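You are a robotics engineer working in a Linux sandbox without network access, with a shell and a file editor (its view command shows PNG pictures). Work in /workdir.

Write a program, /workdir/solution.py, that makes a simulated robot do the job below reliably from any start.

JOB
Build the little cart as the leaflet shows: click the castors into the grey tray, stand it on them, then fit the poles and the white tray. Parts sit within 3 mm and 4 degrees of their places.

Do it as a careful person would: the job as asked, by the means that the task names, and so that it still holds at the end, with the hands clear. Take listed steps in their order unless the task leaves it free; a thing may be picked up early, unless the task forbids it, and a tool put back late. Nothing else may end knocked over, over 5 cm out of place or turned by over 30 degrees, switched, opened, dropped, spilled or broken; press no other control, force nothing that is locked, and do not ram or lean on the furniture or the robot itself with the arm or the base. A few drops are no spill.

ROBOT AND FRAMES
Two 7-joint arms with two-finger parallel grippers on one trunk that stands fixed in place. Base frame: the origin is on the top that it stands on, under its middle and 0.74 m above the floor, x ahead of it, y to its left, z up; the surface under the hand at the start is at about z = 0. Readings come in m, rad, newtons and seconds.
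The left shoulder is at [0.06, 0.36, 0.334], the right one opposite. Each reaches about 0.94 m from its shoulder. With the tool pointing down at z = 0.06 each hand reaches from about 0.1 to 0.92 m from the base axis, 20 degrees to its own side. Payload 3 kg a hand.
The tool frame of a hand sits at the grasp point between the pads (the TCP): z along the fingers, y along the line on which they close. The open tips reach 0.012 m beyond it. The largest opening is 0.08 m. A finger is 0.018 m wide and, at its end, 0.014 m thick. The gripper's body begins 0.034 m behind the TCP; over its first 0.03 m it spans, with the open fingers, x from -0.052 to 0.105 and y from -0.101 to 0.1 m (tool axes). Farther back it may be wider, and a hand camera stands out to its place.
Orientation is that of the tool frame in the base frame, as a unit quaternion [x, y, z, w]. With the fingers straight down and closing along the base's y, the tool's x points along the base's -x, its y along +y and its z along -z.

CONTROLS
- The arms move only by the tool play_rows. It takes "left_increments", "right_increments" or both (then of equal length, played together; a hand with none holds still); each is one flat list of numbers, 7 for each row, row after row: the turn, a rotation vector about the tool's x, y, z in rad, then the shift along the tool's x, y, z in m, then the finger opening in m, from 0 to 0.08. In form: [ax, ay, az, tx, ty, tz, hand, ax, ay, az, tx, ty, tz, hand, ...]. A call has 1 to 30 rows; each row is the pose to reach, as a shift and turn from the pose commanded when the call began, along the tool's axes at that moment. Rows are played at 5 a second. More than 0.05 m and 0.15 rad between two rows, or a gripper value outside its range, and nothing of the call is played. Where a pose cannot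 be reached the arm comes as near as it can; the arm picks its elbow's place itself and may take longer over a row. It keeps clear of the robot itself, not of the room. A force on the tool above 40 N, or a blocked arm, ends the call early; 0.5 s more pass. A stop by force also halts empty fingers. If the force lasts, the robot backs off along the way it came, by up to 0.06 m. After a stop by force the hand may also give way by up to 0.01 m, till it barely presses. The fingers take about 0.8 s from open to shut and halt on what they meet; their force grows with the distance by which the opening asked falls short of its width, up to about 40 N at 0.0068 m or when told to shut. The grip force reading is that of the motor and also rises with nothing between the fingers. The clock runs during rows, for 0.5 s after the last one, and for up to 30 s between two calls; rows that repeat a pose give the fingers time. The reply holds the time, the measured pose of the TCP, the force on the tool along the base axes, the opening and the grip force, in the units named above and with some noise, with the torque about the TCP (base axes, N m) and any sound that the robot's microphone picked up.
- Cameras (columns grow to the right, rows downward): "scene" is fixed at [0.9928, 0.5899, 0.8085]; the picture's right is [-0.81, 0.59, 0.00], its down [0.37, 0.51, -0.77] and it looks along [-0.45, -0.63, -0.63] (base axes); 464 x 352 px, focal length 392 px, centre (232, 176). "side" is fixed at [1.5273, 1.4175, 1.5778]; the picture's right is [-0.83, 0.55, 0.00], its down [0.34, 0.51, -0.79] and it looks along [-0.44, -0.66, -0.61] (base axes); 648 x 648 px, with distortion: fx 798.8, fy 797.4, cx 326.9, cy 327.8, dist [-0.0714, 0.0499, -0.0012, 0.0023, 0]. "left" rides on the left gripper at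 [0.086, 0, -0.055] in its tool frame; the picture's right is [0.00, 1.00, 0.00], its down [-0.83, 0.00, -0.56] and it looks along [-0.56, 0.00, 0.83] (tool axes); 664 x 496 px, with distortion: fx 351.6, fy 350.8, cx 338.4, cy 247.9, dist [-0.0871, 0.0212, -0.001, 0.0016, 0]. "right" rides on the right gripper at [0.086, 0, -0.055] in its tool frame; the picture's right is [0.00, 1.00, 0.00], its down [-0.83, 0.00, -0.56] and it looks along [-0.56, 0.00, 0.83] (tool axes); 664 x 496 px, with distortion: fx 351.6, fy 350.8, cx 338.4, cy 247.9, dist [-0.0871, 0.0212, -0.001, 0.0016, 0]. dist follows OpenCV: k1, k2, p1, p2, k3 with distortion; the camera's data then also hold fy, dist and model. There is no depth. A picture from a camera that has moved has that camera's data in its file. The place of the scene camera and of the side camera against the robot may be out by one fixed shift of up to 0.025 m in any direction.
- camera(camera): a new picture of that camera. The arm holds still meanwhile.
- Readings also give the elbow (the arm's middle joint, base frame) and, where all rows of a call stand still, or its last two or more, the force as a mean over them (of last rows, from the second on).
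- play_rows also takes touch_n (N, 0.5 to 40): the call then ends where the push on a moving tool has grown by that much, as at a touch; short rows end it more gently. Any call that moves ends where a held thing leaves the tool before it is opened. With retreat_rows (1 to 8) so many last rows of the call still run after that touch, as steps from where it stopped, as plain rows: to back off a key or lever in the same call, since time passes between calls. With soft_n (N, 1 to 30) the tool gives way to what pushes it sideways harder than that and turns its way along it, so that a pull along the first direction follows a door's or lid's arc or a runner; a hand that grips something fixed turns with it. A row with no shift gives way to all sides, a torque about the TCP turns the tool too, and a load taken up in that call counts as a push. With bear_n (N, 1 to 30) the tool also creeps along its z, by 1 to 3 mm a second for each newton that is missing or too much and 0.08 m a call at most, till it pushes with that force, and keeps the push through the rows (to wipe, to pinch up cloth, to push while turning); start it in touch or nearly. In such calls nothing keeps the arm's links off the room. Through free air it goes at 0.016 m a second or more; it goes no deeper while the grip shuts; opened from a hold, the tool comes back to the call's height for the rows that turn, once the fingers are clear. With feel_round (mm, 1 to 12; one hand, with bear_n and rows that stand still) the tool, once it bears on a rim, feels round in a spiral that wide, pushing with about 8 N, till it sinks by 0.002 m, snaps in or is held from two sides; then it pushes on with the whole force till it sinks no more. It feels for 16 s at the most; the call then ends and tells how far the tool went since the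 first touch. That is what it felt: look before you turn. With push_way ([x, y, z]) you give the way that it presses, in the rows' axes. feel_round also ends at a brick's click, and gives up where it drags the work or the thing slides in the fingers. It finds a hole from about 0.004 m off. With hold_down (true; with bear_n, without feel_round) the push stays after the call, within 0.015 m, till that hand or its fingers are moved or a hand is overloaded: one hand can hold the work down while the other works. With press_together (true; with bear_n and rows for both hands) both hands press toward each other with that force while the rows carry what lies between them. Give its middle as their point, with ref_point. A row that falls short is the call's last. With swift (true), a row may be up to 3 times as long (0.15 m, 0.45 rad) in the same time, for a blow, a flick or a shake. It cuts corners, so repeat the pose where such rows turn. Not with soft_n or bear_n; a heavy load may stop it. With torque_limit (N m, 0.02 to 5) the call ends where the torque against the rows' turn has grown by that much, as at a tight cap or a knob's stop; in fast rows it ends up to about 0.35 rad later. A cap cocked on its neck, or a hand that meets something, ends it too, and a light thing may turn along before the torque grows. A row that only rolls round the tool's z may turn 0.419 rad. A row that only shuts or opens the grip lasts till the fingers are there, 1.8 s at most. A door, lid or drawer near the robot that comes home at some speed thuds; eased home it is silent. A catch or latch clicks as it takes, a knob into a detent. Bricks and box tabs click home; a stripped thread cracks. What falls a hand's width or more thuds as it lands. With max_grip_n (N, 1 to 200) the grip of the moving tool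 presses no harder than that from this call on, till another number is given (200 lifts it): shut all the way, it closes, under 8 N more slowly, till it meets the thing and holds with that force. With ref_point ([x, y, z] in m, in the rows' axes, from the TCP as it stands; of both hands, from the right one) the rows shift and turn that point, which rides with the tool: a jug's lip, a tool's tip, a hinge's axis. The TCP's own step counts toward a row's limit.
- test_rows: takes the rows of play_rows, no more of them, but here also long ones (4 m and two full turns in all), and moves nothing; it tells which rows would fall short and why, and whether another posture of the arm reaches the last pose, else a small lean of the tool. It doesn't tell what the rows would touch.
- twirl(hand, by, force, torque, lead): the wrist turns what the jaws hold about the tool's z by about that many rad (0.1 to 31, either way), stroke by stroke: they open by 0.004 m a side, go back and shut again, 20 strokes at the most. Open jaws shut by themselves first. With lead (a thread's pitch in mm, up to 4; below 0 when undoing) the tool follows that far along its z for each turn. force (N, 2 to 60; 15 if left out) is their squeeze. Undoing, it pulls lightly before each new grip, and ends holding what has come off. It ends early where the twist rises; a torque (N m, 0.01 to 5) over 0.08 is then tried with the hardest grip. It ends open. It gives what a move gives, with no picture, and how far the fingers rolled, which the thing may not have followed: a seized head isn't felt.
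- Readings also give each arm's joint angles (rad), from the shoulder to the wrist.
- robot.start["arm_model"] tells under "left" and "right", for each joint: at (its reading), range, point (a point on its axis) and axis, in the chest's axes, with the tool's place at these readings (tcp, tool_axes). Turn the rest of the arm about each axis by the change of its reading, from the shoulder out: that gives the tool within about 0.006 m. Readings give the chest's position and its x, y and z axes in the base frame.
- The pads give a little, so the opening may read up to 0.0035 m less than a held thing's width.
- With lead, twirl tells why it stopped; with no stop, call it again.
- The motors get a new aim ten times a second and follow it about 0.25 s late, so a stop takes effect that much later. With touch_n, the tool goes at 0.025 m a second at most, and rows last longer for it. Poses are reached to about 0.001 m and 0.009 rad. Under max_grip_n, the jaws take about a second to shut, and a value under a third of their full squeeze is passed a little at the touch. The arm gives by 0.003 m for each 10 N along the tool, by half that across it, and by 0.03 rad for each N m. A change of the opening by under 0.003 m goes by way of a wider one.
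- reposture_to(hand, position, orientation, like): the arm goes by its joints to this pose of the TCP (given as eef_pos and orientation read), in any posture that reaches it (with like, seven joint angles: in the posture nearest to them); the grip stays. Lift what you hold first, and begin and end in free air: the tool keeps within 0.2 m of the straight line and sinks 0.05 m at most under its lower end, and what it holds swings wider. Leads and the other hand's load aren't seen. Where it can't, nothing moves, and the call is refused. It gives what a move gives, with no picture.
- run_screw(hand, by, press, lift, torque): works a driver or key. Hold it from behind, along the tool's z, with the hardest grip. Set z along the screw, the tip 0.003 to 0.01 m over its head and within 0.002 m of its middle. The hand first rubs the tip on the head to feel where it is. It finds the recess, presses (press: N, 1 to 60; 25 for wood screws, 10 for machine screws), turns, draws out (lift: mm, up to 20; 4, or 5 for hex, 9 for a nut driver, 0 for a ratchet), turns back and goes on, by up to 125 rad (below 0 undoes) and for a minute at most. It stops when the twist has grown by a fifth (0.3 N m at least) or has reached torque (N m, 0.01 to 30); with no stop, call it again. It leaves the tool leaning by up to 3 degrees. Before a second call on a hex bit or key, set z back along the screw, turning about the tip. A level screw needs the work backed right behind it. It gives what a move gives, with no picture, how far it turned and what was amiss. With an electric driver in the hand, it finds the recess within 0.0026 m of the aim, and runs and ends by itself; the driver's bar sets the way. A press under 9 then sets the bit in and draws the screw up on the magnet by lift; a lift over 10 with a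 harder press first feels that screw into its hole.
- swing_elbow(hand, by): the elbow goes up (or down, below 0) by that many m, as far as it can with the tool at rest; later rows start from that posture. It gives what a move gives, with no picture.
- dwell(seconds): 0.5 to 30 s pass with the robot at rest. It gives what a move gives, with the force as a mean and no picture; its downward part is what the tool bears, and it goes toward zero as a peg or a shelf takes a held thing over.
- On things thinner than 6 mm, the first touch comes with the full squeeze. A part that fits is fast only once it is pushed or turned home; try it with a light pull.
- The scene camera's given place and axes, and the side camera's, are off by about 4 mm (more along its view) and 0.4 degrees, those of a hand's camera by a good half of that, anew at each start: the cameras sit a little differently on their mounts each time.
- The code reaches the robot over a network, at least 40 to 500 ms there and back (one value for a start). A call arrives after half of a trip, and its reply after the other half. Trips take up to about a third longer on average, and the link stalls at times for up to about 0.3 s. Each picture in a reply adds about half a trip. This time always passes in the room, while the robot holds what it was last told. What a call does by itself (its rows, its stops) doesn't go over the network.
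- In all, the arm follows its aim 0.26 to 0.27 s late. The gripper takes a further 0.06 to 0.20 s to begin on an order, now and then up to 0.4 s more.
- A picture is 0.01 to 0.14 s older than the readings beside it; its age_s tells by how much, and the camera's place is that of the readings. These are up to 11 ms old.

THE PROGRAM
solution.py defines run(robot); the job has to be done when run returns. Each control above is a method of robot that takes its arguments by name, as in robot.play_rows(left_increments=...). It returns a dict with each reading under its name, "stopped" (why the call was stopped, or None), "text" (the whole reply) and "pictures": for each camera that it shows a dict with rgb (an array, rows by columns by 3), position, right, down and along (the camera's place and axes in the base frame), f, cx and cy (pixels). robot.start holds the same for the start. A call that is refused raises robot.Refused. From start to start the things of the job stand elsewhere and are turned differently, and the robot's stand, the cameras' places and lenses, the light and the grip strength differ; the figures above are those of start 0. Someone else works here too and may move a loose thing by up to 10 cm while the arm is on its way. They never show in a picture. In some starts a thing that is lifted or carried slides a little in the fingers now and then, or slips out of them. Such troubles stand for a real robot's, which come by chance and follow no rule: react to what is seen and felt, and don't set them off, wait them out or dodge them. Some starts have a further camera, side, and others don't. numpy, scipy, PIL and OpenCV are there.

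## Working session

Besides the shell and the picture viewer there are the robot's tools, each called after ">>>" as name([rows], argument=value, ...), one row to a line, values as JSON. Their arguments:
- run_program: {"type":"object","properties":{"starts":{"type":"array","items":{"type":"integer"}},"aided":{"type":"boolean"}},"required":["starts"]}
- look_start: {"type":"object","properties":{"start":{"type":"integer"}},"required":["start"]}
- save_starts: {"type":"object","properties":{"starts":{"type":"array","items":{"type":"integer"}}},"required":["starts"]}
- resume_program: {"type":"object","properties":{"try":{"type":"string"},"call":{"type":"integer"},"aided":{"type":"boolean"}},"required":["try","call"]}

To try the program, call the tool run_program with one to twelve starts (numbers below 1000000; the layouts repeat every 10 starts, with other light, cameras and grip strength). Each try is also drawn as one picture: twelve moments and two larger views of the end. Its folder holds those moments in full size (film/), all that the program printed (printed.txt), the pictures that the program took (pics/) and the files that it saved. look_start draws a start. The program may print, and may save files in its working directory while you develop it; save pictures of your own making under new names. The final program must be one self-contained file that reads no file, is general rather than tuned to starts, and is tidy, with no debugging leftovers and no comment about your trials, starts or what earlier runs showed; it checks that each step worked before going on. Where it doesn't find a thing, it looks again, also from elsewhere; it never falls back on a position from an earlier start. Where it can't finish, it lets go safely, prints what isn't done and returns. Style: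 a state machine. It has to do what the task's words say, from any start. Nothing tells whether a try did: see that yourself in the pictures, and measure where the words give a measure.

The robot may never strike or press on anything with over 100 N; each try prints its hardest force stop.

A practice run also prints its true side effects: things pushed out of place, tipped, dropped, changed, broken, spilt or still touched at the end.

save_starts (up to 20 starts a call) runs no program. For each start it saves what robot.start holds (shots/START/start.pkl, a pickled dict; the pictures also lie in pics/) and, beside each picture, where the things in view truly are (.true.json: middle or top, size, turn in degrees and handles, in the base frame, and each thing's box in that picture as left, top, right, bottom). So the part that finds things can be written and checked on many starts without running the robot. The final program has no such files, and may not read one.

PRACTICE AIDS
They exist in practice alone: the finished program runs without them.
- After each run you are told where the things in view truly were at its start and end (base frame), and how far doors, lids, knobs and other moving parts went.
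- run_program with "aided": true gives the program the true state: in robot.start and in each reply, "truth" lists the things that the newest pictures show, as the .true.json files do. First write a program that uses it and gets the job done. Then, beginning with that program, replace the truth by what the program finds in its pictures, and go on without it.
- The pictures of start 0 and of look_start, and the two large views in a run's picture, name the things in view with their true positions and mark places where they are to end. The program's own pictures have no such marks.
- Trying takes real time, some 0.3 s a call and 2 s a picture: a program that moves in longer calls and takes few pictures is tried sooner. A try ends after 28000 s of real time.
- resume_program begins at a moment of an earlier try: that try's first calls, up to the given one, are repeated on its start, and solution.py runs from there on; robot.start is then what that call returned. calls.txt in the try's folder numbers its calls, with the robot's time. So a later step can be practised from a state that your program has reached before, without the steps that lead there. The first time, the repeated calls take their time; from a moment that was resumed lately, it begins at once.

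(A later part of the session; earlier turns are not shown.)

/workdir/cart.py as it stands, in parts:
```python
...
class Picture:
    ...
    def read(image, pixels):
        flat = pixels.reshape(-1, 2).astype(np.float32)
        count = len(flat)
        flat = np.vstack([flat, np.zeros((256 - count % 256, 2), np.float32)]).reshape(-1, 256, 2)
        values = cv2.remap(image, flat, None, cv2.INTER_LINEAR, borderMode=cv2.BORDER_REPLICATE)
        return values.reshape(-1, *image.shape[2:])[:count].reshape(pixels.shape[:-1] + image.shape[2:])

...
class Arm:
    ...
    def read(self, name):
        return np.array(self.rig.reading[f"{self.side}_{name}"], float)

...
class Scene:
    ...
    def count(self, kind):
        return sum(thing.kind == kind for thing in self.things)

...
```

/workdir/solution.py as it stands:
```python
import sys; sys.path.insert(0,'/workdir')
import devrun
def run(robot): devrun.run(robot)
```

```bash
cd /workdir; cat src/g_*.py
```

```text
# ---------------------------------------------------------------------------- planning

# A grasp is the tool's pose in the frame of a part; a rough one will only do to bring the part to
# where it is taken anew.  A seat is a pose of the part on a carrier (None for the table or the
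# air), how deep it goes in, and the force that tells it is home.
Grasp = namedtuple("Grasp", "frame opening width cost rough", defaults=(False,))
Seat = namedtuple("Seat", "carrier local depth force cost", defaults=(0.0, 3.0, 0.0))
Plan = namedtuple("Plan", "grasp seat")

HOVER = 0.025
LIFT = 0.045


def seat_frame(seat):
    return seat.local if seat.carrier is None else seat.carrier.frame @ seat.local


def attitude(grasp):
    return tuple(grasp.frame[:3, :3].round(2).ravel())


def hover(seat, grasp):
    """The tool's pose with the part a little above its seat."""
    return shifted(seat_frame(seat) @ grasp.frame, (seat.depth + HOVER) * Z)


def withdrawn(frame, distance):
    """A tool pose drawn back from a grasp, as nearly straight up as the open fingers allow."""
    slope = frame[2, 1]
    return shifted(frame, distance * unit(Z - slope * frame[:3, 1] - slope ** 2 * frame[:3, 2]))


def spun(frame, step):
    """The pose turned about the vertical through its origin, all the way round."""
    return [pose(frame[:3, 3], turn(Z, yaw) @ frame[:3, :3]) for yaw in range(0, 360, step)]


def castor_grasps():
    """By the faces of the wheel from all round, or by the tread beside the stem.

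    Those are shunned from which the camera sees the wheel alone, and not how the stem points.
    """
    grasps = []
    for angle, side in itertools.product(range(-170, 181, 10), (0, 180)):
        by_faces = pose(rotation=turn(Y, angle) @ turn(Z, side))
        blind = 2.0 * (angle_between(apply(by_faces, CAMERA_AT), -Z) < 30)
        grasps += [Grasp(by_faces @ pose(0.005 * Z), 0.056, WHEEL_WIDTH, blind),
                   Grasp(by_faces @ pose(-0.002 * Z), 0.056, WHEEL_WIDTH, blind + 0.3),
                   Grasp(by_faces @ pose(-0.006 * Z), 0.044, WHEEL_WIDTH, blind + 1)]
        if abs(angle) <= 90:
            by_tread = pose(rotation=turn(X, angle) @ turn(Z, side + 90)) @ pose(-0.005 * Z)
            grasps.append(Grasp(by_tread, 0.068, 0.0445, 4.0))
    return grasps


def castor_pinches():
    """Rough grasps with the fingertips: askew by the faces, or across the wheel in any direction."""
    skin = skin_of(CASTOR.solids + [TAB], 0.003)

    def pinch(frame, cost):
        points = apply(inverse(frame), skin)
        met = points[(np.abs(points[:, 0]) < 0.009) & (points[:, 2] < 0.012), 1]
        width = np.ptp(met)
        return Grasp(frame @ pose((met.min() + width / 2) * Y), round(width + 0.014, 3), min(width, 0.047), cost, True)

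    grasps = []
    for angle, side in itertools.product(range(0, 360, 15), (0, 180)):
        for (axis, back), skew in itertools.product(((X, 0.01), (Z, 0.005)), (-20, 20)):
            grasps.append(pinch(pose(rotation=turn(Y, angle) @ turn(Z, side) @ turn(axis, skew)) @ pose(-back * Z), 6))
        for roll, skew in itertools.product(range(-90, 91, 15), (0, -18, 18)):
            across = pose(rotation=turn(Y, angle) @ turn(X, roll) @ turn(Z, side + 90) @ turn(X, skew))
            back = 0.007 + 0.009 * np.sin(np.radians(roll)) ** 2
            grasps.append(pinch(across @ pose(-back * Z), 5 + abs(skew) / 6))
    return [grasp for grasp in grasps if grasp.opening < 0.068]


def pole_grasps():
    """Near an end: from beyond it, or aslant from the pole's x, which is up when it lies; else roughly, farther in."""
    grasps = []
    for end in (0, 180):
        near_end = pose(rotation=turn(X, end)) @ pose((POLE_LENGTH / 2 - 0.021) * Z)
        grasps += [Grasp(frame @ pose(rotation=DOWN), 0.036, 2 * POLE_RADIUS, 0.0) for frame in spun(near_end, 30)]
        for inward, roll, lean, side in itertools.product((0, 0.045), (0, -15, 15), range(-30, 31, 15), (0, 180)):
            aslant = pose(-inward * Z, turn(Z, roll) @ turn(Y, 90 + lean) @ DOWN @ turn(Z, side))
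            back = 0.007 + 0.00014 * abs(lean)
            grasps.append(Grasp(near_end @ aslant @ pose(-back * Z), 0.03, 2 * POLE_RADIUS,
                                1 + (abs(lean) + abs(roll)) / 30, bool(inward) or lean > 0))
    return grasps


def tray_grasps(tray):
    """By a long wall from the open side, best in its middle and square to it; or roughly, by a rib on the belly."""
    grasps = []
    for side, yaw in itertools.product((-1, 1), (0, 180)):
        for along, lean in itertools.product((0, -0.04, 0.04), (0, -25, 25)):
            depth = 0.002 if lean else 0.005
            wall = pose([along, side * WALL_Y, tray.rim - depth], turn(Y, lean) @ turn(Z, yaw) @ DOWN)
            grasps.append(Grasp(wall, 0.036, 0.0035, 100 * abs(along) + abs(lean) / 5))
        for along in (0, -0.008, 0.008):
            rib = pose([along, side * RIB_Y, -tray.height - 0.0015], turn(Z, yaw))
            grasps.append(Grasp(rib, 0.03, 0.004, 30 * abs(along), True))
    return grasps


GRASPS = {"castor": castor_grasps() + castor_pinches(), "pole": pole_grasps(),
          "grey tray": tray_grasps(GREY_TRAY), "white tray": tray_grasps(WHITE_TRAY)}


class Planner:
    """Chooses a grasp and a seat for a part so that the hand has room at both and gets there.

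    The seats come in tiers.  The first holds those where the part is to end; from a seat of a
    later tier it has to be taken anew, for a seat of an earlier one.  The later seats of a tray
    are in the air, and there it is the other hand that takes it.
    """

    MOST_ROUTES = 40
    MOST_ROUGH_GRASPS = 120

    def __init__(self, scene, arm, part, tiers=(), shunned=(), left_out=()):
        self.arm, self.neighbour, self.tiers, self.shunned = arm, arm.other.bulk, tiers, shunned
        self.hands_over = part in scene.trays and len(tiers) > 1
        self.most_tilt = {"castor": 72, "pole": 95}.get(part.kind, 106)
        self.own = [solid.moved(inverse(part.frame)) for solid in scene.whole(part)]
        self.around = scene.obstacles(part, *left_out)
        self.roofs = [] if part in scene.trays else scene.screens(part, *scene.with_riders(scene.board, *left_out))
        self.hands, self.tables = {}, []
        grasps = GRASPS[part.kind]
        if part not in scene.trays:
            rough = self.roomy([] if part.holder else [grasp for grasp in grasps if grasp.rough], part.frame)
            grasps = [grasp for grasp in grasps if not grasp.rough] + rough[:self.MOST_ROUGH_GRASPS]
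        self.grasps = [g for g in grasps if clearance(self.own, apply(g.frame, self.hand(g)), 0.01) > 0.0005]

    def successor(self):
        """The planner for the hand that takes the part anew."""
        twin = copy.copy(self)
        if self.hands_over:
            twin.arm, twin.neighbour = self.arm.other, []
        return twin

    def hand(self, grasp):
        if grasp.opening not in self.hands:
            self.hands[grasp.opening] = hand_points(grasp.opening)
        return self.hands[grasp.opening]

    def strain(self, grasp, frame):
        """A cost that grows as the open hand leans or gets less room, with the part at this pose."""
        frame = frame @ grasp.frame
        if -frame[2, 2] < np.cos(np.radians(self.most_tilt)):
            return np.inf
        room = clearance(self.around, apply(frame, self.hand(grasp)), 0.014)
        return np.inf if room < 0.0015 else ((0.014 - room) / 0.009) ** 2 + (tilt(frame) / 45) ** 2

    def roomy(self, grasps, start):
        """Those of the grasps for which there is room at a start pose, the cheapest first."""
        costs = np.array([grasp.cost + self.strain(grasp, start) for grasp in grasps])
        return [grasps[k] for k in np.argsort(costs)[:np.isfinite(costs).sum()]]

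    def table(self, tier):
        """For the seats of a tier: the strains by seat and grasp, and the cost of going on from each seat."""
        while len(self.tables) <= tier:
            seats = self.tiers[len(self.tables)]
            strains = np.array([[self.strain(grasp, frame) for grasp in self.grasps] for frame in map(seat_frame, seats)])
            strains = strains.reshape(len(seats), len(self.grasps))
            onward = np.array([seat.cost for seat in seats], float)
            if self.tables:
                ends = np.vstack([earlier + cost[:, None] for earlier, cost in self.tables]).min(0, initial=np.inf)
                onward += 2 + (strains + ends + [grasp.cost for grasp in self.grasps]).min(1, initial=np.inf)
            self.tables.append((strains, onward))
        return self.tables[tier]

    def way_out(self, start, grasp):
        """The shifts that lift the part, after drawing it out from under what is over it; or None."""
        def covered(slide):
            return hidden(self.roofs, start[:3, 3] + slide + 10 * Z, skin + slide + 0.005 * Z, -0.001).any()

        skin = apply(start, skin_of(self.own, 0.014))
        if not covered(0 * X):
            return [LIFT * Z]
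        points = np.vstack([skin, apply(start @ grasp.frame, self.hand(grasp))])
        least = min(clearance(self.around, points + 0.003 * Z), 0.003) - 0.001
        for far, yaw in itertools.product(np.arange(0.03, 0.19, 0.03), heading(start[:3, 2]) + np.arange(0, 360, 45)):
            slide = far * turn(Z, yaw) @ X
            swept = points + 0.003 * Z + np.outer(np.linspace(0, 1, int(far / 0.01)), slide)[:, None]
            if not covered(slide * (1 - 0.012 / far)) and clearance(self.around, swept) > least:
                return [0.003 * Z, slide, LIFT * Z]
        return None

    def approach(self, start, grasp):
        """The tool's pose and the joint angles once the part is lifted, or None if the arm does not get to it."""
        arm = self.arm
        if start is None:
            return arm.aim, arm.joints
        there = start @ grasp.frame
        if any((np.array(gap_between(there, other)) < (0.03, 15)).all() for other in self.shunned):
            return None
        shifts = self.way_out(start, grasp)
        if shifts is None:
            return None
        then = [there] + [shifted(there, way) for way in np.cumsum(shifts, axis=0)]
        solids = self.around + self.neighbour + [solid.moved(start) for solid in self.own]
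        route = Router(arm.chain, self.hand(grasp), solids).route(arm.aim, arm.joints, withdrawn(there, LIFT), then)
        return route and (then[-1], route.joints)

    def within_reach(self, start):
        """The grasps to which the arm gets at a start pose, the cheapest first, and one for each attitude of the hand."""
        seen = set()
        for grasp in self.roomy(self.grasps, start):
            if attitude(grasp) not in seen and self.approach(start, grasp):
                yield grasp
            seen.add(attitude(grasp))

    def carry(self, lifted, joints, grasp, seat, may_swing=True):
        """The route on which the part gets over its seat, or None."""
        load = hand_points(grasp.width, [solid.moved(inverse(grasp.frame)) for solid in self.own])
        router = Router(self.arm.chain, load, self.around + self.neighbour, True)
        return router.route(lifted, joints, hover(seat, grasp), [seat_frame(seat) @ grasp.frame], may_swing=may_swing)

    def suits(self, grasp, tier):
        last = tier == len(self.tiers) - 1
        return grasp.rough == last if self.hands_over else last or not grasp.rough

    def options(self, tier, start, held):
        """The pairs of grasp and seat in a tier that leave the hand room, the cheapest first."""
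        seats, grasps = self.tiers[tier], [held] if held else self.grasps
        first = [np.inf if not self.suits(grasp, tier) else 0.0 if held else grasp.cost + self.strain(grasp, start)
                 for grasp in grasps]
        if not seats or np.isinf(first).all():
            return []
        frames = np.array([grasp.frame for grasp in grasps])
        if held:
            picks = self.arm.aim[None]
            onward = self.table(tier)[1] if tier else np.array([seat.cost for seat in seats])
            costs = np.array([[self.strain(held, seat_frame(seat))] for seat in seats])
        else:
            picks, (strains, onward) = start @ frames, self.table(tier)
            costs = strains + first
        puts = np.array([seat_frame(seat) for seat in seats])[:, None] @ frames
        turns = np.abs(wrapped(yaw_of(picks) - yaw_of(self.arm.aim))) + np.abs(wrapped(yaw_of(puts) - yaw_of(picks)))
        costs = costs + onward[:, None] + turns / 900
        order = np.argsort(costs, axis=None)[:np.isfinite(costs).sum()]
        return [Plan(grasps[g], seats[s]) for s, g in zip(*np.unravel_index(order, costs.shape))]

    def choose(self, start=None, held=None, tiers=None):
        """The best plan for the part, which lies at a start pose or is held by a grasp; or None.

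        A plan in which the arm has to swing the part round by its joints is the last resort of its tier.
        """
        approaches = {}
        for tier in range(len(self.tiers) if tiers is None else tiers):
            refused, dead_ends, last_resort = set(), set(), None
            for grasp, seat in self.options(tier, start, held):
                way = attitude(grasp)
                if way not in approaches:
                    approaches[way] = self.approach(start, grasp)
                if not approaches[way] or (way, id(seat)) in refused or id(seat) in dead_ends:
                    continue
                route = self.carry(*approaches[way], grasp, seat, last_resort is None)
                refused.add((way, id(seat)))
                if route and tier and not self.successor().choose(seat_frame(seat), tiers=tier):
                    dead_ends.add(id(seat))
                elif route and route.stops:
                    last_resort = Plan(grasp, seat)
                elif route:
                    return Plan(grasp, seat)
                if len(refused) + 3 * len(dead_ends) > self.MOST_ROUTES:
                    break
            if last_resort:
                return last_resort
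        return None


def clearings(scene, arm, part):
    """The trays that keep a hand from a part, each with seats on the table where it would not; the best first."""
    def hinders(tray, points):
        return clearance(scene.whole(tray), points) < 0.01

    def keeps_off(tray, frame, points):
        return clearance(scene.whole(tray), apply(tray.frame @ inverse(frame), points), 0.03) > 0.022

    trays = [tray for tray in scene.trays if not hidden(tray.solids[:1], part.centre - Z, part.centre[None])[0]]
    planner, upward = Planner(scene, arm, part, left_out=trays), np.outer(np.arange(0, 0.2, 0.04), Z)[:, None]
    over_part, found = skin_of(part.solids, 0.014) + upward[1:], []
    hands = [(grasp.cost / 4, apply(part.frame @ grasp.frame, planner.hand(grasp)[::3]) + upward)
             for grasp in itertools.islice(planner.within_reach(part.frame), 24)]
    for tray in trays:
        spaces = [(cost + 4 * any(hinders(other, hand) for other in trays if other is not tray), hand)
                  for cost, hand in hands if hinders(tray, hand) or hinders(tray, over_part)]
        spaces.sort(key=lambda space: space[0])
        stances = spun(pose(tray.centre * Z, axes(Z * np.sign(tray.frame[2, 2]), tray.frame[:3, 0])), 30)
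        seats = []
        for frame, cost in scene.table_seats(tray, stances[:4] + stances[-3:], tray.centre, 5, 200) if spaces else ():
            cost += next((extra for extra, hand in spaces if keeps_off(tray, frame, hand)), np.inf)
            if np.isfinite(cost):
                cost += 3 * (not keeps_off(tray, frame, over_part)) + gap_between(frame, tray.frame)[1] / 90
                seats.append(Seat(None, frame, cost=cost))
        if seats:
            found.append((tray, sorted(seats, key=lambda seat: seat.cost)[:30]))
    return sorted(found, key=lambda clearing: clearing[1][0].cost)
```

```bash
cd /workdir; sed -n 1,280p src/h_*.py
```

```text
# --------------------------------------------------------------------------------- job

CASTOR_ON_TREAD = [pose(0.0225 * Z, turn(Y, angle)) for angle in (85, -135)]
CASTOR_ON_FACE = [pose(0.02 * Z, turn(X, angle)) for angle in (90, -90)]
POLE_AT_REST = pose(POLE_RADIUS * Z, turn(Y, -90))
EMPTY = 0.001
CART_PLACE = np.array([0.48, -0.07])
HANDOVER_PLACES = [(0.52, y, z) for y in (-0.04, 0.05, 0.22) for z in (0.14, 0.18, 0.24, 0.32)]
SURVEY_PLACES = [(0.52, 0.0, 0), (0.44, 0.08, 0), (0.60, -0.05, 0), (0.50, 0.05, 30)]


class Job:
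    """The state machine.  Each state does one step and returns the next state."""

    MOST_STEPS = 400
    MOST_SETBACKS = 8

    def __init__(self, robot):
        self.rig, self.scene = Rig(robot), Scene()
        self.left, self.right = self.rig.left, self.rig.right
        self.calibrated = self.cart_placed = self.built = False
        self.overview = []
        self.part = self.grasp = self.seat = None
        self.failed_picks, self.hemmed_in, self.parking = [], [], []
        self.misses = self.snags = self.setbacks = self.parts_fitted = 0

    def run(self):
        state = self.survey
        for _ in range(self.MOST_STEPS):
            try:
                state = state()
            except Trouble as trouble:
                self.setbacks += 1
                print(f"{state.__name__}: {trouble}")
                state = self.recover if self.setbacks <= self.MOST_SETBACKS else None
            if state is None:
                break
        self.finish()

    # ---- moving and looking

    def rest(self, arm):
        """Take an arm to its own side of the table; tells whether there was a way."""
        target = tool([0.45, 0.47 * arm.sign - 0.04, 0.38], -45 * arm.sign)
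        return gap_between(arm.aim, target)[0] < 0.02 or arm.try_travel(target, self.scene.obstacles())

    def use(self, arm):
        """Get the other arm out of the way of this one."""
        if not (self.rest(arm.other) or self.rest(arm) and self.rest(arm.other)):
            raise Trouble(f"the {arm.other.side} arm has no clear way to its side")
        return arm

    def arms_for(self, point):
        """Both arms, the handier one first."""
        return (self.left, self.right) if point[1] > 0.1 else (self.right, self.left)

    def look_from(self, arm, position, yaw, pitch):
        """A picture from this place of the camera, in a list that is empty if there is no way there."""
        there = arm.try_travel(camera_pose(position, yaw, pitch), self.scene.obstacles(), least_room=0.02)
        return [arm.look()] if there else []

    def look_toward(self, arm, point, screens, choices, earlier=()):
        """The same for the first choice of distance, yaw and pitch that gives a new and open view of a point."""
        probes = point + 0.02 * np.array([Z, Z + X, Z - X, Z + Y, Z - Y])
        probes = probes[[all(solid.distance(probe) > 0.008 for solid in screens) for probe in probes]]
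        for distance, yaw, pitch in choices:
            looks = tool((0, 0, 0), yaw, pitch)[:3, :3] @ turn(Y, 8) @ CAMERA_LOOKS
            eye = point - distance * looks
            if hidden(screens, eye, probes).any() or any(angle_between(looks, point - p.eye) < 20 for p in earlier):
                continue
            for picture in self.look_from(arm, eye, yaw, pitch):
                return [picture]
        return []

    def look_at(self, arm, point, distance, count=1):
        """Pictures of what is at a point, from different directions above it; fewer if there are no more open views."""
        screens, pictures = [solid for solid in self.scene.screens() if solid.distance(point) > 0.015], []
        for _ in range(count):
            choices = itertools.product(distance + np.array([0, 0.06, 0.13, 0.2]),
                                        yaw_of(arm.aim) + np.array([0, 60, -60, 120, -120, 180]), (22, 0, 45))
            pictures += self.look_toward(arm, point, screens, choices, pictures)
        return pictures

    def look_round(self, arm, point, distance):
        """Pictures of a point from above and from four sides."""
        return [picture for yaw in (-60, 30, 120, 210) for picture in self.look_toward(
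            arm, point, [], itertools.product((distance, distance + 0.07), (yaw, yaw - 25, yaw + 25), (0, 12)))]

    def side_views(self, arm, point):
        """Pictures of a point from the arm's own side of the table and past the other hand, from low down and higher up."""
        yaws, screens = -arm.sign * np.array([90, 65, 115, 40]), arm.other.placed(HAND_SOLIDS)
        return [picture for pitch in (-35, -10)
                for picture in self.look_toward(arm, point, screens, itertools.product((0.38, 0.31, 0.46), yaws, [pitch]))]

    # ---- taking stock

    def survey(self):
        """Look at the whole table; after each further setback from other places.  A hand with a part keeps still."""
        x, aside, yaw = SURVEY_PLACES[max(self.setbacks - 1, 0) % len(SURVEY_PLACES)]
        busy = self.part.holder if self.part else None
        pictures = []
        for arm, places in ((self.left, (0.05, 0.32)), (self.right, (-0.53, -0.25))):
            if arm is busy:
                continue
            if not busy and (arm is self.right or self.scene.things):
                self.use(arm)
            own = [picture for y in places for picture in self.look_from(arm, (x, y + aside, 0.48), yaw, 32)]
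            if arm.lens.table is None and own:
                arm.lens.learn_colours(own)
            pictures += own
        if busy:
            pictures += self.side_views(busy.other, self.scene.grey.centre * (1, 1, 0))
        if not pictures:
            raise Trouble("neither camera gets over the table")
        self.overview = pictures
        self.scene.update(pictures)
        return self.decide if self.calibrated else self.calibrate_cameras

    def calibrate_cameras(self):
        grey = self.scene.grey
        for arm in (self.right, self.left):
            self.use(arm)
            pictures = []
            for offset, yaw, pitch in (((0, 0, 0.34), 0, 25), ((-0.11, 0, 0.28), 0, 0), ((0, 0.07, 0.35), 90, 15),
                                       ((0.1, 0, 0.28), 160, 0), ((0, 0, 0.34), 160, 25)):
                position = grey.centre + np.array(offset) * (1, arm.sign, 1)
                pictures += self.look_from(arm, position, -arm.sign * yaw, pitch)
            if len(pictures) < 3:
                raise Trouble(f"the {arm.side} camera gets too few views of the grey tray")
            before = arm.lens.correction
            frame, share = calibrate(arm.lens, pictures, grey.model, grey.frame)
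            print("calibrated", share)  # dev
            if share < 0.75:
                arm.lens.correction = before
                raise Trouble("the views of the grey tray disagree")
            grey.put(frame, None)
        self.calibrated = True
        self.scene.update(self.overview)
        return self.decide

    def decide(self):
        """Go on with the part in hand, or with the first step of the leaflet that is not done."""
        scene, grey = self.scene, self.scene.grey
        if len(scene.on(grey)) > self.parts_fitted:
            self.parts_fitted, self.setbacks = len(scene.on(grey)), 0
        if self.part:
            return self.hand_over if self.part in scene.trays and self.grasp.rough and not self.parking else self.place
        if len(scene.on(grey, "castor")) < 4:
            return self.fetch_castor
        self.cart_placed |= scene.cart_stands and np.linalg.norm(grey.centre[:2] - CART_PLACE) < 0.08
        if not (scene.cart_stands and self.cart_placed):
            return self.fetch_grey_tray
        if not scene.poles_fitted:
            return self.fetch_pole if scene.count("pole") >= 4 else self.seek_pole
        return self.inspect if scene.white.carrier is grey else self.fetch_white_tray

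    # ---- where a part may go

    def planner(self, arm, part):
        """A planner with the part's seats in the cart, and with those from which it can be taken anew."""
        scene, grey, board = self.scene, self.scene.grey, self.scene.board
        if self.parking:
            tiers = [self.parking]
        elif part.kind == "castor":
            rests = CASTOR_ON_FACE if abs(part.frame[2, 1]) > 0.7 else CASTOR_ON_TREAD
            tiers = [[Seat(grey, frame, 0.012, 10.0, 4 * (grey.frame @ frame)[:2, 3].sum())
                      for frame in scene.free_seats(grey, CART_CASTOR_SEATS)],
                     [Seat(board, frame @ pose(SHOULDER, turn(Z, yaw)) @ pose(-SHOULDER), 0.011, 5.0)
                      for frame in scene.free_seats(board, BOARD_CASTOR_SEATS) for yaw in range(0, 360, 30)],
                     self.table_seats(part, [frame for rest in rests for frame in spun(rest, 45)], part.centre)]
        elif part.kind == "pole":
            tiers = [self.pole_seats(grey, CART_POLE_SEATS, SOCKET_DEPTH), self.pole_seats(board, BOARD_POLE_SEATS, 0.03),
                     self.table_seats(part, spun(POLE_AT_REST, 45), part.centre)]
        elif part is grey:
            tiers = [self.table_seats(part, spun(pose(CART_HEIGHT * Z, turn(Z, 90)), 180), CART_PLACE), self.air_seats(arm)]
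        else:
            tiers = [[Seat(grey, frame, WHITE_SOCKET_DEPTH, 5.0) for frame in spun(pose(TOP_ABOVE_CART * Z), 180)],
                     self.air_seats(arm)]
        return Planner(scene, arm, part, tiers, self.failed_picks)

    def pole_seats(self, carrier, frames, depth):
        return [Seat(carrier, turned @ pose(rotation=turn(X, end)), depth, 6.0, 2 * (carrier.frame @ frame)[0, 3])
                for frame in self.scene.free_seats(carrier, frames) for turned in spun(frame, 30) for end in (0, 180)]

    def table_seats(self, part, stances, near):
        step, depth = (5, 0.02) if part in self.scene.trays else (15, 0.0)
        return [Seat(None, frame, depth, cost=cost) for frame, cost in self.scene.table_seats(part, stances, near, step)]

    @staticmethod
    def air_seats(giver):
        """Where a hand may hold a tray with its open side toward the other hand: low, and best on its long side."""
        return [Seat(None, pose(place, turn(X, 90 * giver.sign) @ turn(Z, roll)), cost=25 * place[2] + 8 * place[1] + roll % 180 / 90)
                for place in HANDOVER_PLACES for roll in range(0, 360, 90)]

    # ---- fetching

    def fetch_castor(self):
        """Those on the board go first, which makes room for the loose ones."""
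        scene = self.scene
        for stray in sorted(scene.on(None, "stray"), key=lambda thing: -thing.centre[0]):
            if scene.count("castor") < 4 and not scene.on(scene.board, "castor"):
                self.identify(stray)
        return self.fetch(scene.on(scene.board, "castor") + scene.on(None, "castor"), "castor")

    def identify(self, stray):
        scene, frame, share = self.scene, stray.frame, 0.0
        pictures = self.look_at(self.use(self.arms_for(stray.centre)[0]), stray.centre, 0.22, 2)
        if pictures:
            floors = [solid for thing in (scene.board, *scene.trays) for solid in thing.solids]
            frame, share = locate_castor(stray.centre, pictures, scene.screens(stray), floors)
        print("stray", stray.centre, frame[:3, 3], frame[:3, 2], share)  # dev
        if share > SURE:
            stray.kind, stray.model = "castor", CASTOR
            stray.put(frame, None)
        else:
            stray.kind = "unknown"

    def fetch_grey_tray(self):
        return self.fetch([self.scene.grey], "grey tray")

    def seek_pole(self):
        """Look for a lost pole round whatever is not explained, then in the grey tray, then at the board."""
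        scene = self.scene
        places = [thing.centre for thing in scene.things if thing.kind in ("stray", "unknown")]
        scene.unknown = [anything_below(0.25)]
        for place in places[:2] + [scene.grey.centre, scene.board.centre, scene.white.centre]:
            arm = self.use(self.arms_for(place)[0])
            pictures = self.look_round(arm, place * (1, 1, 0) + 0.06 * Z, 0.42)
            guess = scene.guess_pole(pictures)
            if guess is not None and scene.enter_pole(guess, pictures + self.look_at(arm, guess[:3, 3], 0.28, 2)):
                scene.unknown = []
                return self.decide
        raise Trouble("a pole is not found")

    def fetch_pole(self):
        return self.fetch(self.scene.on(None, "pole") + self.scene.on(self.scene.board, "pole"), "pole")

    def fetch_white_tray(self):
        return self.fetch([self.scene.white], "white tray")

    def fetch(self, parts, name):
        """Take one of the parts.  If the hands have no room at them, even after a second look, make some."""
        if not parts:
            raise Trouble(f"no further {name} is found")
        self.parking = []
        if self.pick_up(parts):
            self.hemmed_in = []
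            return self.decide
        first_time, self.hemmed_in, self.failed_picks = not self.hemmed_in, parts, []
        if first_time or parts[0] in self.scene.trays:
            raise Trouble(f"there is no way to take a {name}")
        return self.make_room

    def make_room(self):
        """Take a tray that is in the way, to put it down a little aside."""
        parts, self.hemmed_in = self.hemmed_in, []
        for rank, part in itertools.product((0, 1), parts):
            for tray, seats in clearings(self.scene, self.use(self.arms_for(part.centre)[rank]), part):
                self.parking = seats
                if self.pick_up([tray]):
                    return self.decide
        raise Trouble(f"there is no way to make room at a {parts[0].kind}")

    def pick_up(self, parts):
        """Go for the first of the parts for which there is a plan, and lift it.  Tells whether there was a plan."""
        for rank, part in itertools.product((0, 1), parts):
            belly_up = part in self.scene.trays and part.frame[2, 2] < 0
            arm = self.use(((self.left, self.right) if belly_up else self.arms_for(part.centre))[rank])
            planner = self.planner(arm, part)
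            plan = planner.choose(part.frame)
            if plan:
                print("plan", arm.side, part.kind, part.centre, "tilts", round(tilt(part.frame @ plan.grasp.frame)), round(tilt(seat_frame(plan.seat) @ plan.grasp.frame)), plan.grasp[1:], seat_frame(plan.seat)[:3, 3])  # dev
                self.seat, self.misses, self.snags = plan.seat, 0, 0
                self.failed_picks.append(part.frame @ plan.grasp.frame)
                shifts = planner.way_out(part.frame, plan.grasp)
                if self.take(arm, part, plan.grasp):
                    self.failed_picks = []
                    for way in shifts:
                        arm.shift(way, 0.008)
                    self.check_grip()
```

```bash
cd /workdir; sed -n 281,560p src/h_*.py; cat devrun.py ed.py
```

```text
                elif len(self.failed_picks) % 3 == 0:
                    raise Trouble(f"the way to the {part.kind} is not clear")
                return True
        return False

    def take(self, arm, part, grasp):
        """Come up to a part, making sure on the way that it is still there, and close on it.

        Tells whether the way to it was still clear after these closer looks.
        """
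        scene, pictures = self.scene, []
        arm.opening = grasp.opening
        for distance in (0.14, LIFT):
            target = part.frame @ grasp.frame
            if arm.try_travel(withdrawn(target, distance), scene.obstacles(), [target] * (distance == LIFT), 0.1 * distance):
                pictures.append(arm.look())
                self.check_place(part, pictures)
        target = part.frame @ grasp.frame
        if not arm.try_travel(withdrawn(target, LIFT), scene.obstacles(), [target]):
            return False
        blocked = arm.feel(target, 4) and gap_between(arm.tool, target)[0] > 0.004
        frame = part.frame
        if blocked or not max(0.7 * grasp.width - 0.002, EMPTY) < arm.grip(0.0) < grasp.width + 0.005:
            arm.grip(grasp.opening)
            arm.move(withdrawn(arm.aim, LIFT), 0.01)
            raise Trouble(f"the fingers did not {'get round' if blocked else 'close on'} the {part.kind}")
        part.put(frame, arm)
        part.local[1, 3] = inverse(grasp.frame)[1, 3]
        self.part, self.grasp = part, grasp._replace(width=arm.width)
        self.note_hold()
        return True

    def check_place(self, part, pictures):
        """See that a part is where it is thought to be: on the table, or in the other hand with its shaded side showing."""
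        if part.holder:
            self.check_hold(pictures, 0.35)
        elif pictures[-1].inside(pictures[-1].project(part.centre), 30):
            sigmas = FLAT if part in self.scene.trays else NEAR
            if not self.scene.confirm(part, pictures[-1:], sigmas):
                raise Trouble(f"the {part.kind} is not where it was")
            self.scene.confirm(part, pictures, sigmas)

    def note_hold(self):
        arm = self.part.holder
        arm.load = [solid.moved(inverse(arm.tool)) for solid in self.scene.whole(self.part)]
        self.grasp = self.grasp._replace(frame=inverse(self.part.local))

    def holds(self):
        return self.part.holder.width > max(0.6 * self.grasp.width, EMPTY)

    def check_grip(self):
        if not self.holds():
            raise Trouble(f"the {self.part.kind} has slipped out of the fingers")

    def check_hold(self, pictures, least_share=0.58):
        """See how the part lies in the fingers now: it may have slid out a little, or else sideways, or turned."""
        self.check_grip()
        part, hand = self.part, self.part.holder.tool
        pictures, screens = [picture.of_the_load() for picture in pictures], self.scene.screens() + self.scene.riding(part)
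        outward = [pose(z * Z) for z in (0, 0.007, 0.014, 0.021)]
        otherwise = [slide @ change for slide in outward for change in
                     [pose(x * X) for x in (-0.016, -0.008, 0.008, 0.016)]
                     + [pose(rotation=turn(axis, angle)) for axis in (Y, Z) for angle in (-18, 18)]]
        fits = []
        for changes, enough in ((outward[:1], 0.8), (outward[1:], 0.74), (otherwise, least_share)):
            fits += [fit(part.model, hand @ change @ part.local, pictures, IN_HAND, 0.004, screens, hand) for change in changes]
            best = max(fits, key=lambda found: found[1] - np.dot(gap_between(found[0], part.frame), (1.5, 1 / 300)))[0]
            frame, share = fit(part.model, best, pictures, IN_HAND, 0.002, screens, hand)
            print("    hold", len(fits), round(share, 2), np.round((inverse(hand) @ frame - part.local)[:3, 3] * 1000, 1), round(gap_between(frame, part.frame)[1], 1))  # dev
            if share > enough:
                part.put(frame, part.holder)
                self.note_hold()
                return
        raise Trouble(f"it does not show how the {part.kind} lies in the fingers")

    # ---- placing

    def choose_seat(self):
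        """The seat that was planned for the part in hand, or another if that one no longer does."""
        arm, planner = self.part.holder, self.planner(self.part.holder, self.part)
        if not (np.isfinite(planner.strain(self.grasp, seat_frame(self.seat)))
                and planner.carry(arm.aim, arm.joints, self.grasp, self.seat)):
            plan = planner.choose(held=self.grasp)
            if plan is None:
                raise Trouble(f"there is no way to put the {self.part.kind} anywhere")
            self.seat = plan.seat
            print("new seat", seat_frame(self.seat)[:3, 3])  # dev
        return self.seat

    def hand_over(self):
        """Turn a tray on edge by its rib, and take it from its open side with the other hand."""
        tray, giver = self.part, self.use(self.part.holder)
        giver.travel(hover(self.choose_seat(), self.grasp), self.scene.obstacles())
        self.check_grip()
        plan = self.planner(giver, tray).successor().choose(tray.frame, tiers=1)
        if not (plan and self.take(giver.other, tray, plan.grasp)):
            raise Trouble(f"the {giver.other.side} hand has no way to the {tray.kind}")
        self.seat, giver.load = plan.seat, []
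        giver.grip(0.04)
        giver.move(giver.aim @ pose(-0.08 * Z), 0.02)
        return self.decide

    def place(self):
        """Bring the part in hand over its seat, look, and lower it until it is home.

        The other hand's camera is called in for a tray, for a hand that leans far, and after a miss.
        """
        scene, part, arm = self.scene, self.part, self.use(self.part.holder)
        self.check_grip()
        seat = self.choose_seat()
        goal = seat_frame(seat) @ self.grasp.frame
        arm.travel(hover(seat, self.grasp), scene.obstacles(), [goal])
        self.check_grip()
        if seat.carrier is None:
            self.cart_placed |= part is scene.grey and not self.parking
            return self.lay_down
        pictures = [] if part is scene.white else [arm.look()]
        if part is scene.white or self.misses or tilt(arm.aim) > 40:
            pictures += self.side_views(arm.other, seat_frame(seat)[:3, 3] - 0.04 * Z)
        self.misses += 1
        self.check_hold(pictures)
        if not scene.confirm(seat.carrier, pictures):
            raise Trouble(f"the {seat.carrier.kind} is not where it was")
        distance, angle = gap_between(goal, seat_frame(seat) @ self.grasp.frame)
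        if distance < 0.012 and angle < 8 and self.insert(seat):
            return self.decide
        if self.misses % 3 == 0:
            self.snags += 1
            raise Trouble(f"the {part.kind} does not go home")
        return self.place

    def insert(self, seat):
        """Lower the part into its seat, feeling round if it lands on a rim.  Lets go and tells so if it is home."""
        part, arm = self.part, self.part.holder
        goal = seat_frame(seat) @ self.grasp.frame
        arm.move(hover(seat, self.grasp), 0.01)
        arm.feel(shifted(goal, (seat.depth + 0.005) * Z), 3)
        print("  miss", np.round((arm.tool - goal)[:3, 3] * 1000, 1))  # dev
        arm.heard_click = False
        arm.feel(shifted(goal, -0.003 * Z), seat.force, 0.002)
        print("  high", round((arm.tool - goal)[2, 3] * 1000, 1), arm.heard_click, arm.read("wrist_force"))  # dev
        if part is not self.scene.white and not arm.heard_click and 0.004 < (arm.tool - goal)[2, 3] < seat.depth + 0.004:
            arm.feel_round(seat.force)
            print("  felt", np.round((arm.tool - goal)[:3, 3] * 1000, 1), arm.heard_click, self.rig.reading["text"][:300])  # dev
        self.check_grip()
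        must_click = part.kind == "castor" and seat.carrier is self.scene.grey
        home = arm.heard_click if must_click else (arm.tool - goal)[2, 3] < 0.004
        if home:
            self.let_go(seat_frame(seat), seat.carrier)
        else:
            arm.move(hover(seat, self.grasp), 0.008)
        return home

    def lay_down(self):
        """Lower the part in hand until something bears it, let go, and look how it lies."""
        part, arm = self.part, self.part.holder
        height = min(solid.bounds[0, 2] for solid in self.scene.whole(part))
        arm.feel(shifted(arm.aim, -(height + 0.012) * Z), 6 if part in self.scene.trays else 3, 0.003)
        print("  laid", part.centre, part.frame[:3, 2])  # dev
        on_seat = gap_between(part.frame, seat_frame(self.seat))[0] < 0.03
        self.let_go(seat_frame(self.seat) if on_seat else part.frame, None)
        return self.survey

    def let_go(self, frame, carrier):
        """Open the hand that has the part, which is then at this pose, and draw it back."""
        arm = self.part.holder
        self.part.put(frame, carrier)
        self.part, arm.load = None, []
        arm.grip(self.grasp.opening)
        arm.move(withdrawn(arm.aim, LIFT), 0.02)

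    # ---- ending

    def inspect(self):
        """See that the white tray is down on all four poles."""
        scene, white = self.scene, self.scene.white
        pictures = self.side_views(self.use(self.arms_for(white.centre)[0]), white.centre - 0.04 * Z)
        if not (scene.confirm(scene.grey, pictures) and scene.confirm(white, pictures, TILTED)):
            raise Trouble("the cart is not where it was")
        print("  gaps", self.gaps() * 1000, white.local[:3, 3])  # dev
        self.built = self.gaps().max() < 0.0025
        return None if self.built else self.press_white_tray

    def gaps(self):
        """How far the white tray stands above its place at each corner."""
        return apply(self.scene.white.local, POSTS)[:, 2] - TOP_ABOVE_CART

    def press_white_tray(self):
        """Press on the corner that stands highest.  If that has not helped, the tray is fitted anew."""
        scene, white = self.scene, self.scene.white
        self.misses += 1
        if self.misses % 4 == 0:
            white.put(white.frame, None)
            return self.decide
        corner = apply(white.frame, POSTS)[self.gaps().argmax()]
        arm = self.use(self.arms_for(corner)[0])
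        arm.grip(0.0)
        arm.travel(tool(corner + 0.03 * Z, yaw_of(arm.aim)), scene.obstacles())
        arm.feel(shifted(arm.aim, -0.045 * Z), 15)
        arm.shift(0.04 * Z)
        return self.inspect

    def recover(self):
        """Give up a part that is no longer in the fingers, put down one that keeps giving trouble, and take stock anew."""
        scene, part = self.scene, self.part
        if part and part.holder.width < EMPTY:
            part.holder.load, part.holder.opening, self.part = [], self.grasp.opening, None
            part.put(part.frame, None)
            scene.things.remove(part)
        scene.unknown, scene.disturbed = [], self.calibrated
        self.snags += 1
        if self.part:
            return self.set_down if self.snags > 1 or not self.holds() else self.survey
        only_castors_loose = scene.count("pole") == 4 and all(tray in scene.things for tray in scene.trays)
        height = 0.09 if only_castors_loose else 0.25
        for arm in (self.left, self.right):
            arm.rise(height + 0.1, scene.obstacles())
        scene.unknown = [anything_below(height)]
        return self.survey

    def set_down(self):
        """Put the part in hand where it can be taken anew: a pole in the board, or else in a clear place on the table."""
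        scene, part, arm = self.scene, self.part, self.part.holder
        self.rest(arm.other)
        stances = [frame @ part.local for frame in spun(tool((0, 0, 0), yaw_of(arm.aim)), 45)]
        skin = apply(inverse(part.frame), skin_of(scene.whole(part), 0.01))
        seats = self.table_seats(part, [pose(-(skin @ s[2, :3]).min() * Z, s[:3, :3]) for s in stances], part.centre)
        if part.kind == "pole":
            seats = self.pole_seats(scene.board, BOARD_POLE_SEATS, 0.03) + seats
        planner, tried = self.planner(arm, part), []
        for seat in seats:
            place = seat_frame(seat)
            if tuple(place[:3, 3].round(2)) in tried or np.isinf(planner.strain(self.grasp, place)):
                continue
            if arm.try_travel(hover(seat, self.grasp), scene.obstacles(), [place @ self.grasp.frame]):
                self.seat = seat
                if seat.carrier is None:
                    break
                if self.insert(seat):
                    return self.survey
                tried.append(tuple(place[:3, 3].round(2)))
        return self.lay_down

    def finish(self):
        """Leave the hands empty and clear of the work, and tell how far the job has got."""
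        scene = self.scene
        scene.unknown = []
        for step in (self.set_down, self.lay_down, lambda: self.let_go(self.part.frame, None)):
            if self.part:
                self.attempt(step)
        self.attempt(lambda: self.rest(self.use(self.right)))
        undone = [(len(scene.on(scene.grey, "castor")) < 4, "clicking in the castors"),
                  (not scene.cart_stands, "standing the grey tray on its castors"),
                  (not scene.poles_fitted, "fitting the poles"),
                  (True, "fitting the white tray")]
        print("The cart is built." if self.built else "Not done: " + ", ".join(step for open_, step in undone if open_) + ".")

    @staticmethod
    def attempt(step):
        try:
            step()
        except Trouble as trouble:
            print(f"finish: {trouble}")


def run(robot):
    Job(robot).run()
"""dev entry: runs cart.Job under the Spy, tracing states and fits into trace.txt"""
import sys; sys.path.insert(0,'/workdir')
from devrig import *
import os, importlib.util, shutil, traceback, re
def load_cart():
    shutil.copy('/workdir/cart_run.py','cart_used.py')
    spec=importlib.util.spec_from_file_location('cart','cart_used.py'); m=importlib.util.module_from_spec(spec); sys.modules['cart']=m; spec.loader.exec_module(m); return m
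STATES='set_down lay_down survey calibrate_cameras fetch_castor fetch_grey_tray fetch_pole fetch_white_tray hand_over place inspect press_white_tray recover finish seek_pole make_room'.split()
MODELS='GREY_TRAY WHITE_TRAY BOARD CASTOR POLE STRAY ANY_POLE'.split()
class Until(Exception): pass
def relink(cart,job):
    sc=job.scene; sc.grey.model,sc.white.model=cart.GREY_TRAY,cart.WHITE_TRAY
    for t in sc.things+[sc.grey,sc.white,sc.board]:
        for n in MODELS:
            m=getattr(cart,n,None)
            if m and getattr(t.model,'name',None)==n: t.model=m
def instrument(cart,spy,job):
    t0=time.time(); cart.Job.MOST_SETBACKS=int(open('/workdir/setbacks').read())
    for n in MODELS:
        if hasattr(cart,n): getattr(cart,n).name=n
    def wrap(name):
        f=getattr(cart.Job,name)
        def g(self):
            if name==spy.until: raise Until()
            spy.tag=name; print(f'== {name} call {spy.calls} pic {spy.n} t {spy.rd["t"]:.0f} real {time.time()-t0:.0f} cpu {time.process_time():.0f}',flush=True)
            rig=job.rig; r=rig.robot; rd=rig.reading; rig.robot=None; rig.reading={k:v for k,v in rd.items() if k!='pictures'}
            ov=job.overview; job.overview=ov if name=='calibrate_cameras' else []; pickle.dump((name,job),open(f"state{spy.calls}.pkl","wb")); job.overview=ov; rig.robot=r; rig.reading=rd
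            return f(self)
        g.__name__=name; setattr(cart.Job,name,g)
    for n in STATES:
        if hasattr(cart.Job,n): wrap(n)
    cf=cart.Scene.confirm; fit=cart.fit; last=[]
    def fit2(*a,**k):
        r=fit(*a,**k); last.append(round(r[1],2)); return r
    cart.fit=fit2
    def confirm(self,thing,pictures,*a,**k):
        last.clear(); b=thing.frame; r=cf(self,thing,pictures,*a,**k); d,ang=cart.gap_between(b,thing.frame)
        if spy.tag not in('survey','calibrate_cameras') or thing.kind not in('pole','castor'): print(f'    fit {thing.kind} pic{spy.n-1} {last} moved {d*1000:.1f} {ang:.1f} -> {desc(thing.frame)}')
        return r
    cart.Scene.confirm=confirm
    up=cart.Scene.update
    def update(self,pictures):
        up(self,pictures); print('    things',' '.join(f"{t.kind[:3]}@{getattr(t.carrier,'kind',getattr(t.carrier,'side','-'))[:2]}"+(f'{np.round(t.centre*1000)}' if t.carrier is None else '') for t in self.things))
    cart.Scene.update=update
    import json; drops=json.load(open('/workdir/drops')); rng=np.random.default_rng(int(abs(spy.start['right_eef_pos'][0]*1e4+spy.start['right_wrist_force'][0]*10))+drops.get('seed',0)); arun=cart.Arm.run; dropped=[]
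    drops=drops.get(os.path.basename(os.getcwd()).split('start')[-1],drops.get('all',{})); spy.until=drops.get('until')
    def run2(self,poses,**o):
        kind=job.part and job.part.kind
        if self.load and len(poses)>12 and spy.tag in('place','hand_over') and drops.get(kind) and job.part.holder is self and (share:=drops[kind].pop(0)):
            k=min(int(len(poses)*share),len(poses)); n=max(0,k-20); poses=poses+[poses[-1]]*4
            if n: arun(self,poses[:n],**o)
            w=self.width; call=job.rig.call
            def call2(control,**a):
                for key in a:
                    if 'increments' in key: r=np.array(a[key]).reshape(-1,7); r[k-n:,6]=min(0.08,w+0.016); a[key]=r.ravel().tolist()
                return call(control,**a)
            job.rig.call=call2; self.play(poses[n:k+4]); del job.rig.call
            self.grip(min(0.08,w+0.016))
            if 'tray' in kind: self.move(self.aim@cart.pose(-0.03*cart.Z))
            self.grip(0.0); print('  DROPPED',kind,self.tool[:3,3],self.width)
            raise cart.Trouble('dropped on purpose')
        return arun(self,poses,**o)
    cart.Arm.run=run2
    ins=cart.Job.insert
    def insert(self,seat):
        off=drops.get('offset')
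        if off and (d:=off.pop(0)):
            a=rng.uniform(0,6.28); print('  OFFSET',d,a); self.grasp=self.grasp._replace(frame=cart.inverse(cart.seat_frame(seat))@cart.shifted(cart.seat_frame(seat)@self.grasp.frame,np.array([np.cos(a),np.sin(a),0])*d/1000))
        return ins(self,seat)
    cart.Job.insert=insert
def traced(spy,f):
    out=sys.stdout; sys.stdout=open('trace.txt','w',buffering=1)
    try: f()
    except Until: print('finish: stopped on purpose')
    except Exception: traceback.print_exc(file=sys.stdout); print('CRASH')
    sys.stdout.close(); sys.stdout=out
    lines=open('trace.txt').read().split('\n')
    bad=[l[:90] for l in lines if re.match(r'^[a-z_]+: |The cart|Not done|CRASH|\w+Error',l)]
    print('; '.join(bad[:7]+bad[7:][-2:]), '| t',spy.rd['t'],'calls',spy.calls)
def run(robot):
    cart=load_cart(); spy=Spy(robot,False); job=cart.Job(spy); instrument(cart,spy,job); traced(spy,job.run)
def resume(robot,path,hook=None):
    cart=load_cart(); spy=Spy(robot,False); name,job=pickle.load(open(path,'rb')); job.rig.robot=spy; job.rig.call('dwell',seconds=0.5)
    spy.calls=int(re.findall(r'state(\d+)',path)[0])+1
    relink(cart,job); instrument(cart,spy,job)
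    def go():
        n=(hook(cart,job) if hook else None) or name
        job.run(getattr(job,n))
    traced(spy,go)
def sub(path,a,b,count=1):
    path='/workdir/src/'+path; s=open(path).read(); assert a in s,(path,a); open(path,'w').write(s.replace(a,b,count))
def between(path,a,b,new):
    path='/workdir/src/'+path; s=open(path).read(); i=s.index(a); j=s.index(b,i) if b else len(s); open(path,'w').write(s[:i]+new+s[j:])
A,B,C,D,E,F,G,H='a_geometry.py b_models.py c_pictures.py d_search.py e_arms.py f_scene.py g_planning.py h_job.py'.split()
```

```bash
cd /workdir; cp -r src /tmp/src_ctx13_begin; echo '{}' > drops
cat > final.sh <<'E'
cd /workdir; cat src/*.py | grep -v '# dev$' > final.tmp && python -c "import ast;ast.parse(open('final.tmp').read())" && mv final.tmp solution.py
E
for f in src/*.py; do grep -v '# dev$' $f | awk -v f=$f 'length>120{print f": "length": "$0}'; done
cat > lint.py <<'E'
import ast,re,collections
s=open('/workdir/solution.py').read(); t=ast.parse(s)
words=collections.Counter(re.findall(r'\w+',s))
for n in ast.walk(t):
    if isinstance(n,(ast.FunctionDef,ast.ClassDef)) and words[n.name]<2: print('unused def',n.name)
loads=collections.Counter(n.id for n in ast.walk(t) if isinstance(n,ast.Name) and isinstance(n.ctx,ast.Load))
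attrs=collections.Counter(n.attr for n in ast.walk(t) if isinstance(n,ast.Attribute) and isinstance(n.ctx,ast.Load))
for n in ast.walk(t):
    if isinstance(n,ast.Name) and isinstance(n.ctx,ast.Store) and not loads[n.id] and not attrs[n.id] and n.id!='_': print('unused name',n.id,n.lineno)
    if isinstance(n,ast.Attribute) and isinstance(n.ctx,ast.Store) and not attrs[n.attr]: print('unused attr',n.attr,n.lineno)
for f in ast.walk(t):
    if isinstance(f,ast.FunctionDef):
        l={n.id for n in ast.walk(f) if isinstance(n,ast.Name) and isinstance(n.ctx,ast.Load)}
        for n in ast.walk(f):
            if isinstance(n,ast.Name) and isinstance(n.ctx,ast.Store) and n.id not in l and n.id!='_': print('unused local',f.name,n.id)
        for a in f.args.args:
            if a.arg not in l and a.arg not in('self','_'): print('unused arg',f.name,a.arg)
import symtable,builtins
top=symtable.symtable(s,'s','exec'); g={x.get_name() for x in top.get_symbols() if x.is_assigned() or x.is_imported() or x.is_namespace()}
def walk(tb):
    for x in tb.get_symbols():
        if x.is_global() and x.is_referenced() and x.get_name() not in g and not hasattr(builtins,x.get_name()): print('UNDEFINED',tb.get_name(),x.get_name())
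    for c in tb.get_children(): walk(c)
walk(top)
print('long',sum(len(l)>120 for l in s.split('\n')),'lines',s.count('\n'))
E
sh final.sh; python lint.py
```

```text
src/b_models.py: 126:         super().__init__(shell + posts, inside + walls, [(post, 0, -height, belly - 1) for post in posts], 2.5, shell + cores)
src/b_models.py: 121:         return np.column_stack([points, normals, np.full(len(points), paint)])[keep(points, np.abs(normals[:, 1]) > 0.9)]
src/d_search.py: 121:     doubled = 4 * cv2.GaussianBlur(doubled / (np.linalg.norm(doubled, axis=-1, keepdims=True) + 0.012 ** 2), (0, 0), 1.5)
src/e_arms.py: 123:         return (np.abs(joints[[0, 2, 4]]) < (1.6, 1.6, 2.4)).all() and self.low[6] + 0.03 < joints[6] < self.high[6] - 0.03
src/e_arms.py: 123:         bends = [(top, top)] + [(corner, shifted(top, aside)) for aside in asides for corner in (top, shifted(end, aside))]
src/e_arms.py: 121:         arrivals = list(filter(None, (self.follow([target] + then, posture) for posture in self.chain.postures(target))))
src/e_arms.py: 121:                     if self.forearm_clear(swept) and self.room([self.chain.forward(q)[0] for q in swept]) >= self.MARGIN:
src/f_scene.py: 124:         parts += [Thing("castor", CASTOR, board.frame @ seat, board) for seat in self.free_seats(board, BOARD_CASTOR_SEATS)]
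src/f_scene.py: 122:             pole = Thing("pole", POLE, pose(frame[:3, 3] + np.clip(sunk, 0, 0.003) * Z, axes(frame[:3, 2], Z + 0.01 * X)))
src/f_scene.py: 123:         """Poses in which a part has room all round on the table, with their costs: near a point and away from the edge."""
src/g_planning.py: 122:             strains = np.array([[self.strain(grasp, frame) for grasp in self.grasps] for frame in map(seat_frame, seats)])
src/g_planning.py: 122:         """The grasps to which the arm gets at a start pose, the cheapest first, and one for each attitude of the hand."""
src/h_job.py: 124:         """Pictures of a point from the arm's own side of the table and past the other hand, from low down and higher up."""
src/h_job.py: 123:                 for picture in self.look_toward(arm, point, screens, itertools.product((0.38, 0.31, 0.46), yaws, [pitch]))]
src/h_job.py: 122:             tiers = [self.pole_seats(grey, CART_POLE_SEATS, SOCKET_DEPTH), self.pole_seats(board, BOARD_POLE_SEATS, 0.03),
src/h_job.py: 124:             tiers = [self.table_seats(part, spun(pose(CART_HEIGHT * Z, turn(Z, 90)), 180), CART_PLACE), self.air_seats(arm)]
src/h_job.py: 121:         return [Seat(None, frame, depth, cost=cost) for frame, cost in self.scene.table_seats(part, stances, near, step)]
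src/h_job.py: 134:         return [Seat(None, pose(place, turn(X, 90 * giver.sign) @ turn(Z, roll)), cost=25 * place[2] + 8 * place[1] + roll % 180 / 90)
src/h_job.py: 125:             if arm.try_travel(withdrawn(target, distance), scene.obstacles(), [target] * (distance == LIFT), 0.1 * distance):
src/h_job.py: 124:         """See that a part is where it is thought to be: on the table, or in the other hand with its shaded side showing."""
src/h_job.py: 123:         pictures, screens = [picture.of_the_load() for picture in pictures], self.scene.screens() + self.scene.riding(part)
src/h_job.py: 128:             fits += [fit(part.model, hand @ change @ part.local, pictures, IN_HAND, 0.004, screens, hand) for change in changes]
src/h_job.py: 121:         if part is not self.scene.white and not arm.heard_click and 0.004 < (arm.tool - goal)[2, 3] < seat.depth + 0.004:
src/h_job.py: 123:         """Give up a part that is no longer in the fingers, put down one that keeps giving trouble, and take stock anew."""
src/h_job.py: 122:         """Put the part in hand where it can be taken anew: a pole in the board, or else in a clear place on the table."""
src/h_job.py: 126:         print("The cart is built." if self.built else "Not done: " + ", ".join(step for open_, step in undone if open_) + ".")
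unused name STEM_TIP 344
unused name WHEEL 345
unused name RED 440
unused arg edges_toward eye
long 26 lines 2558
```

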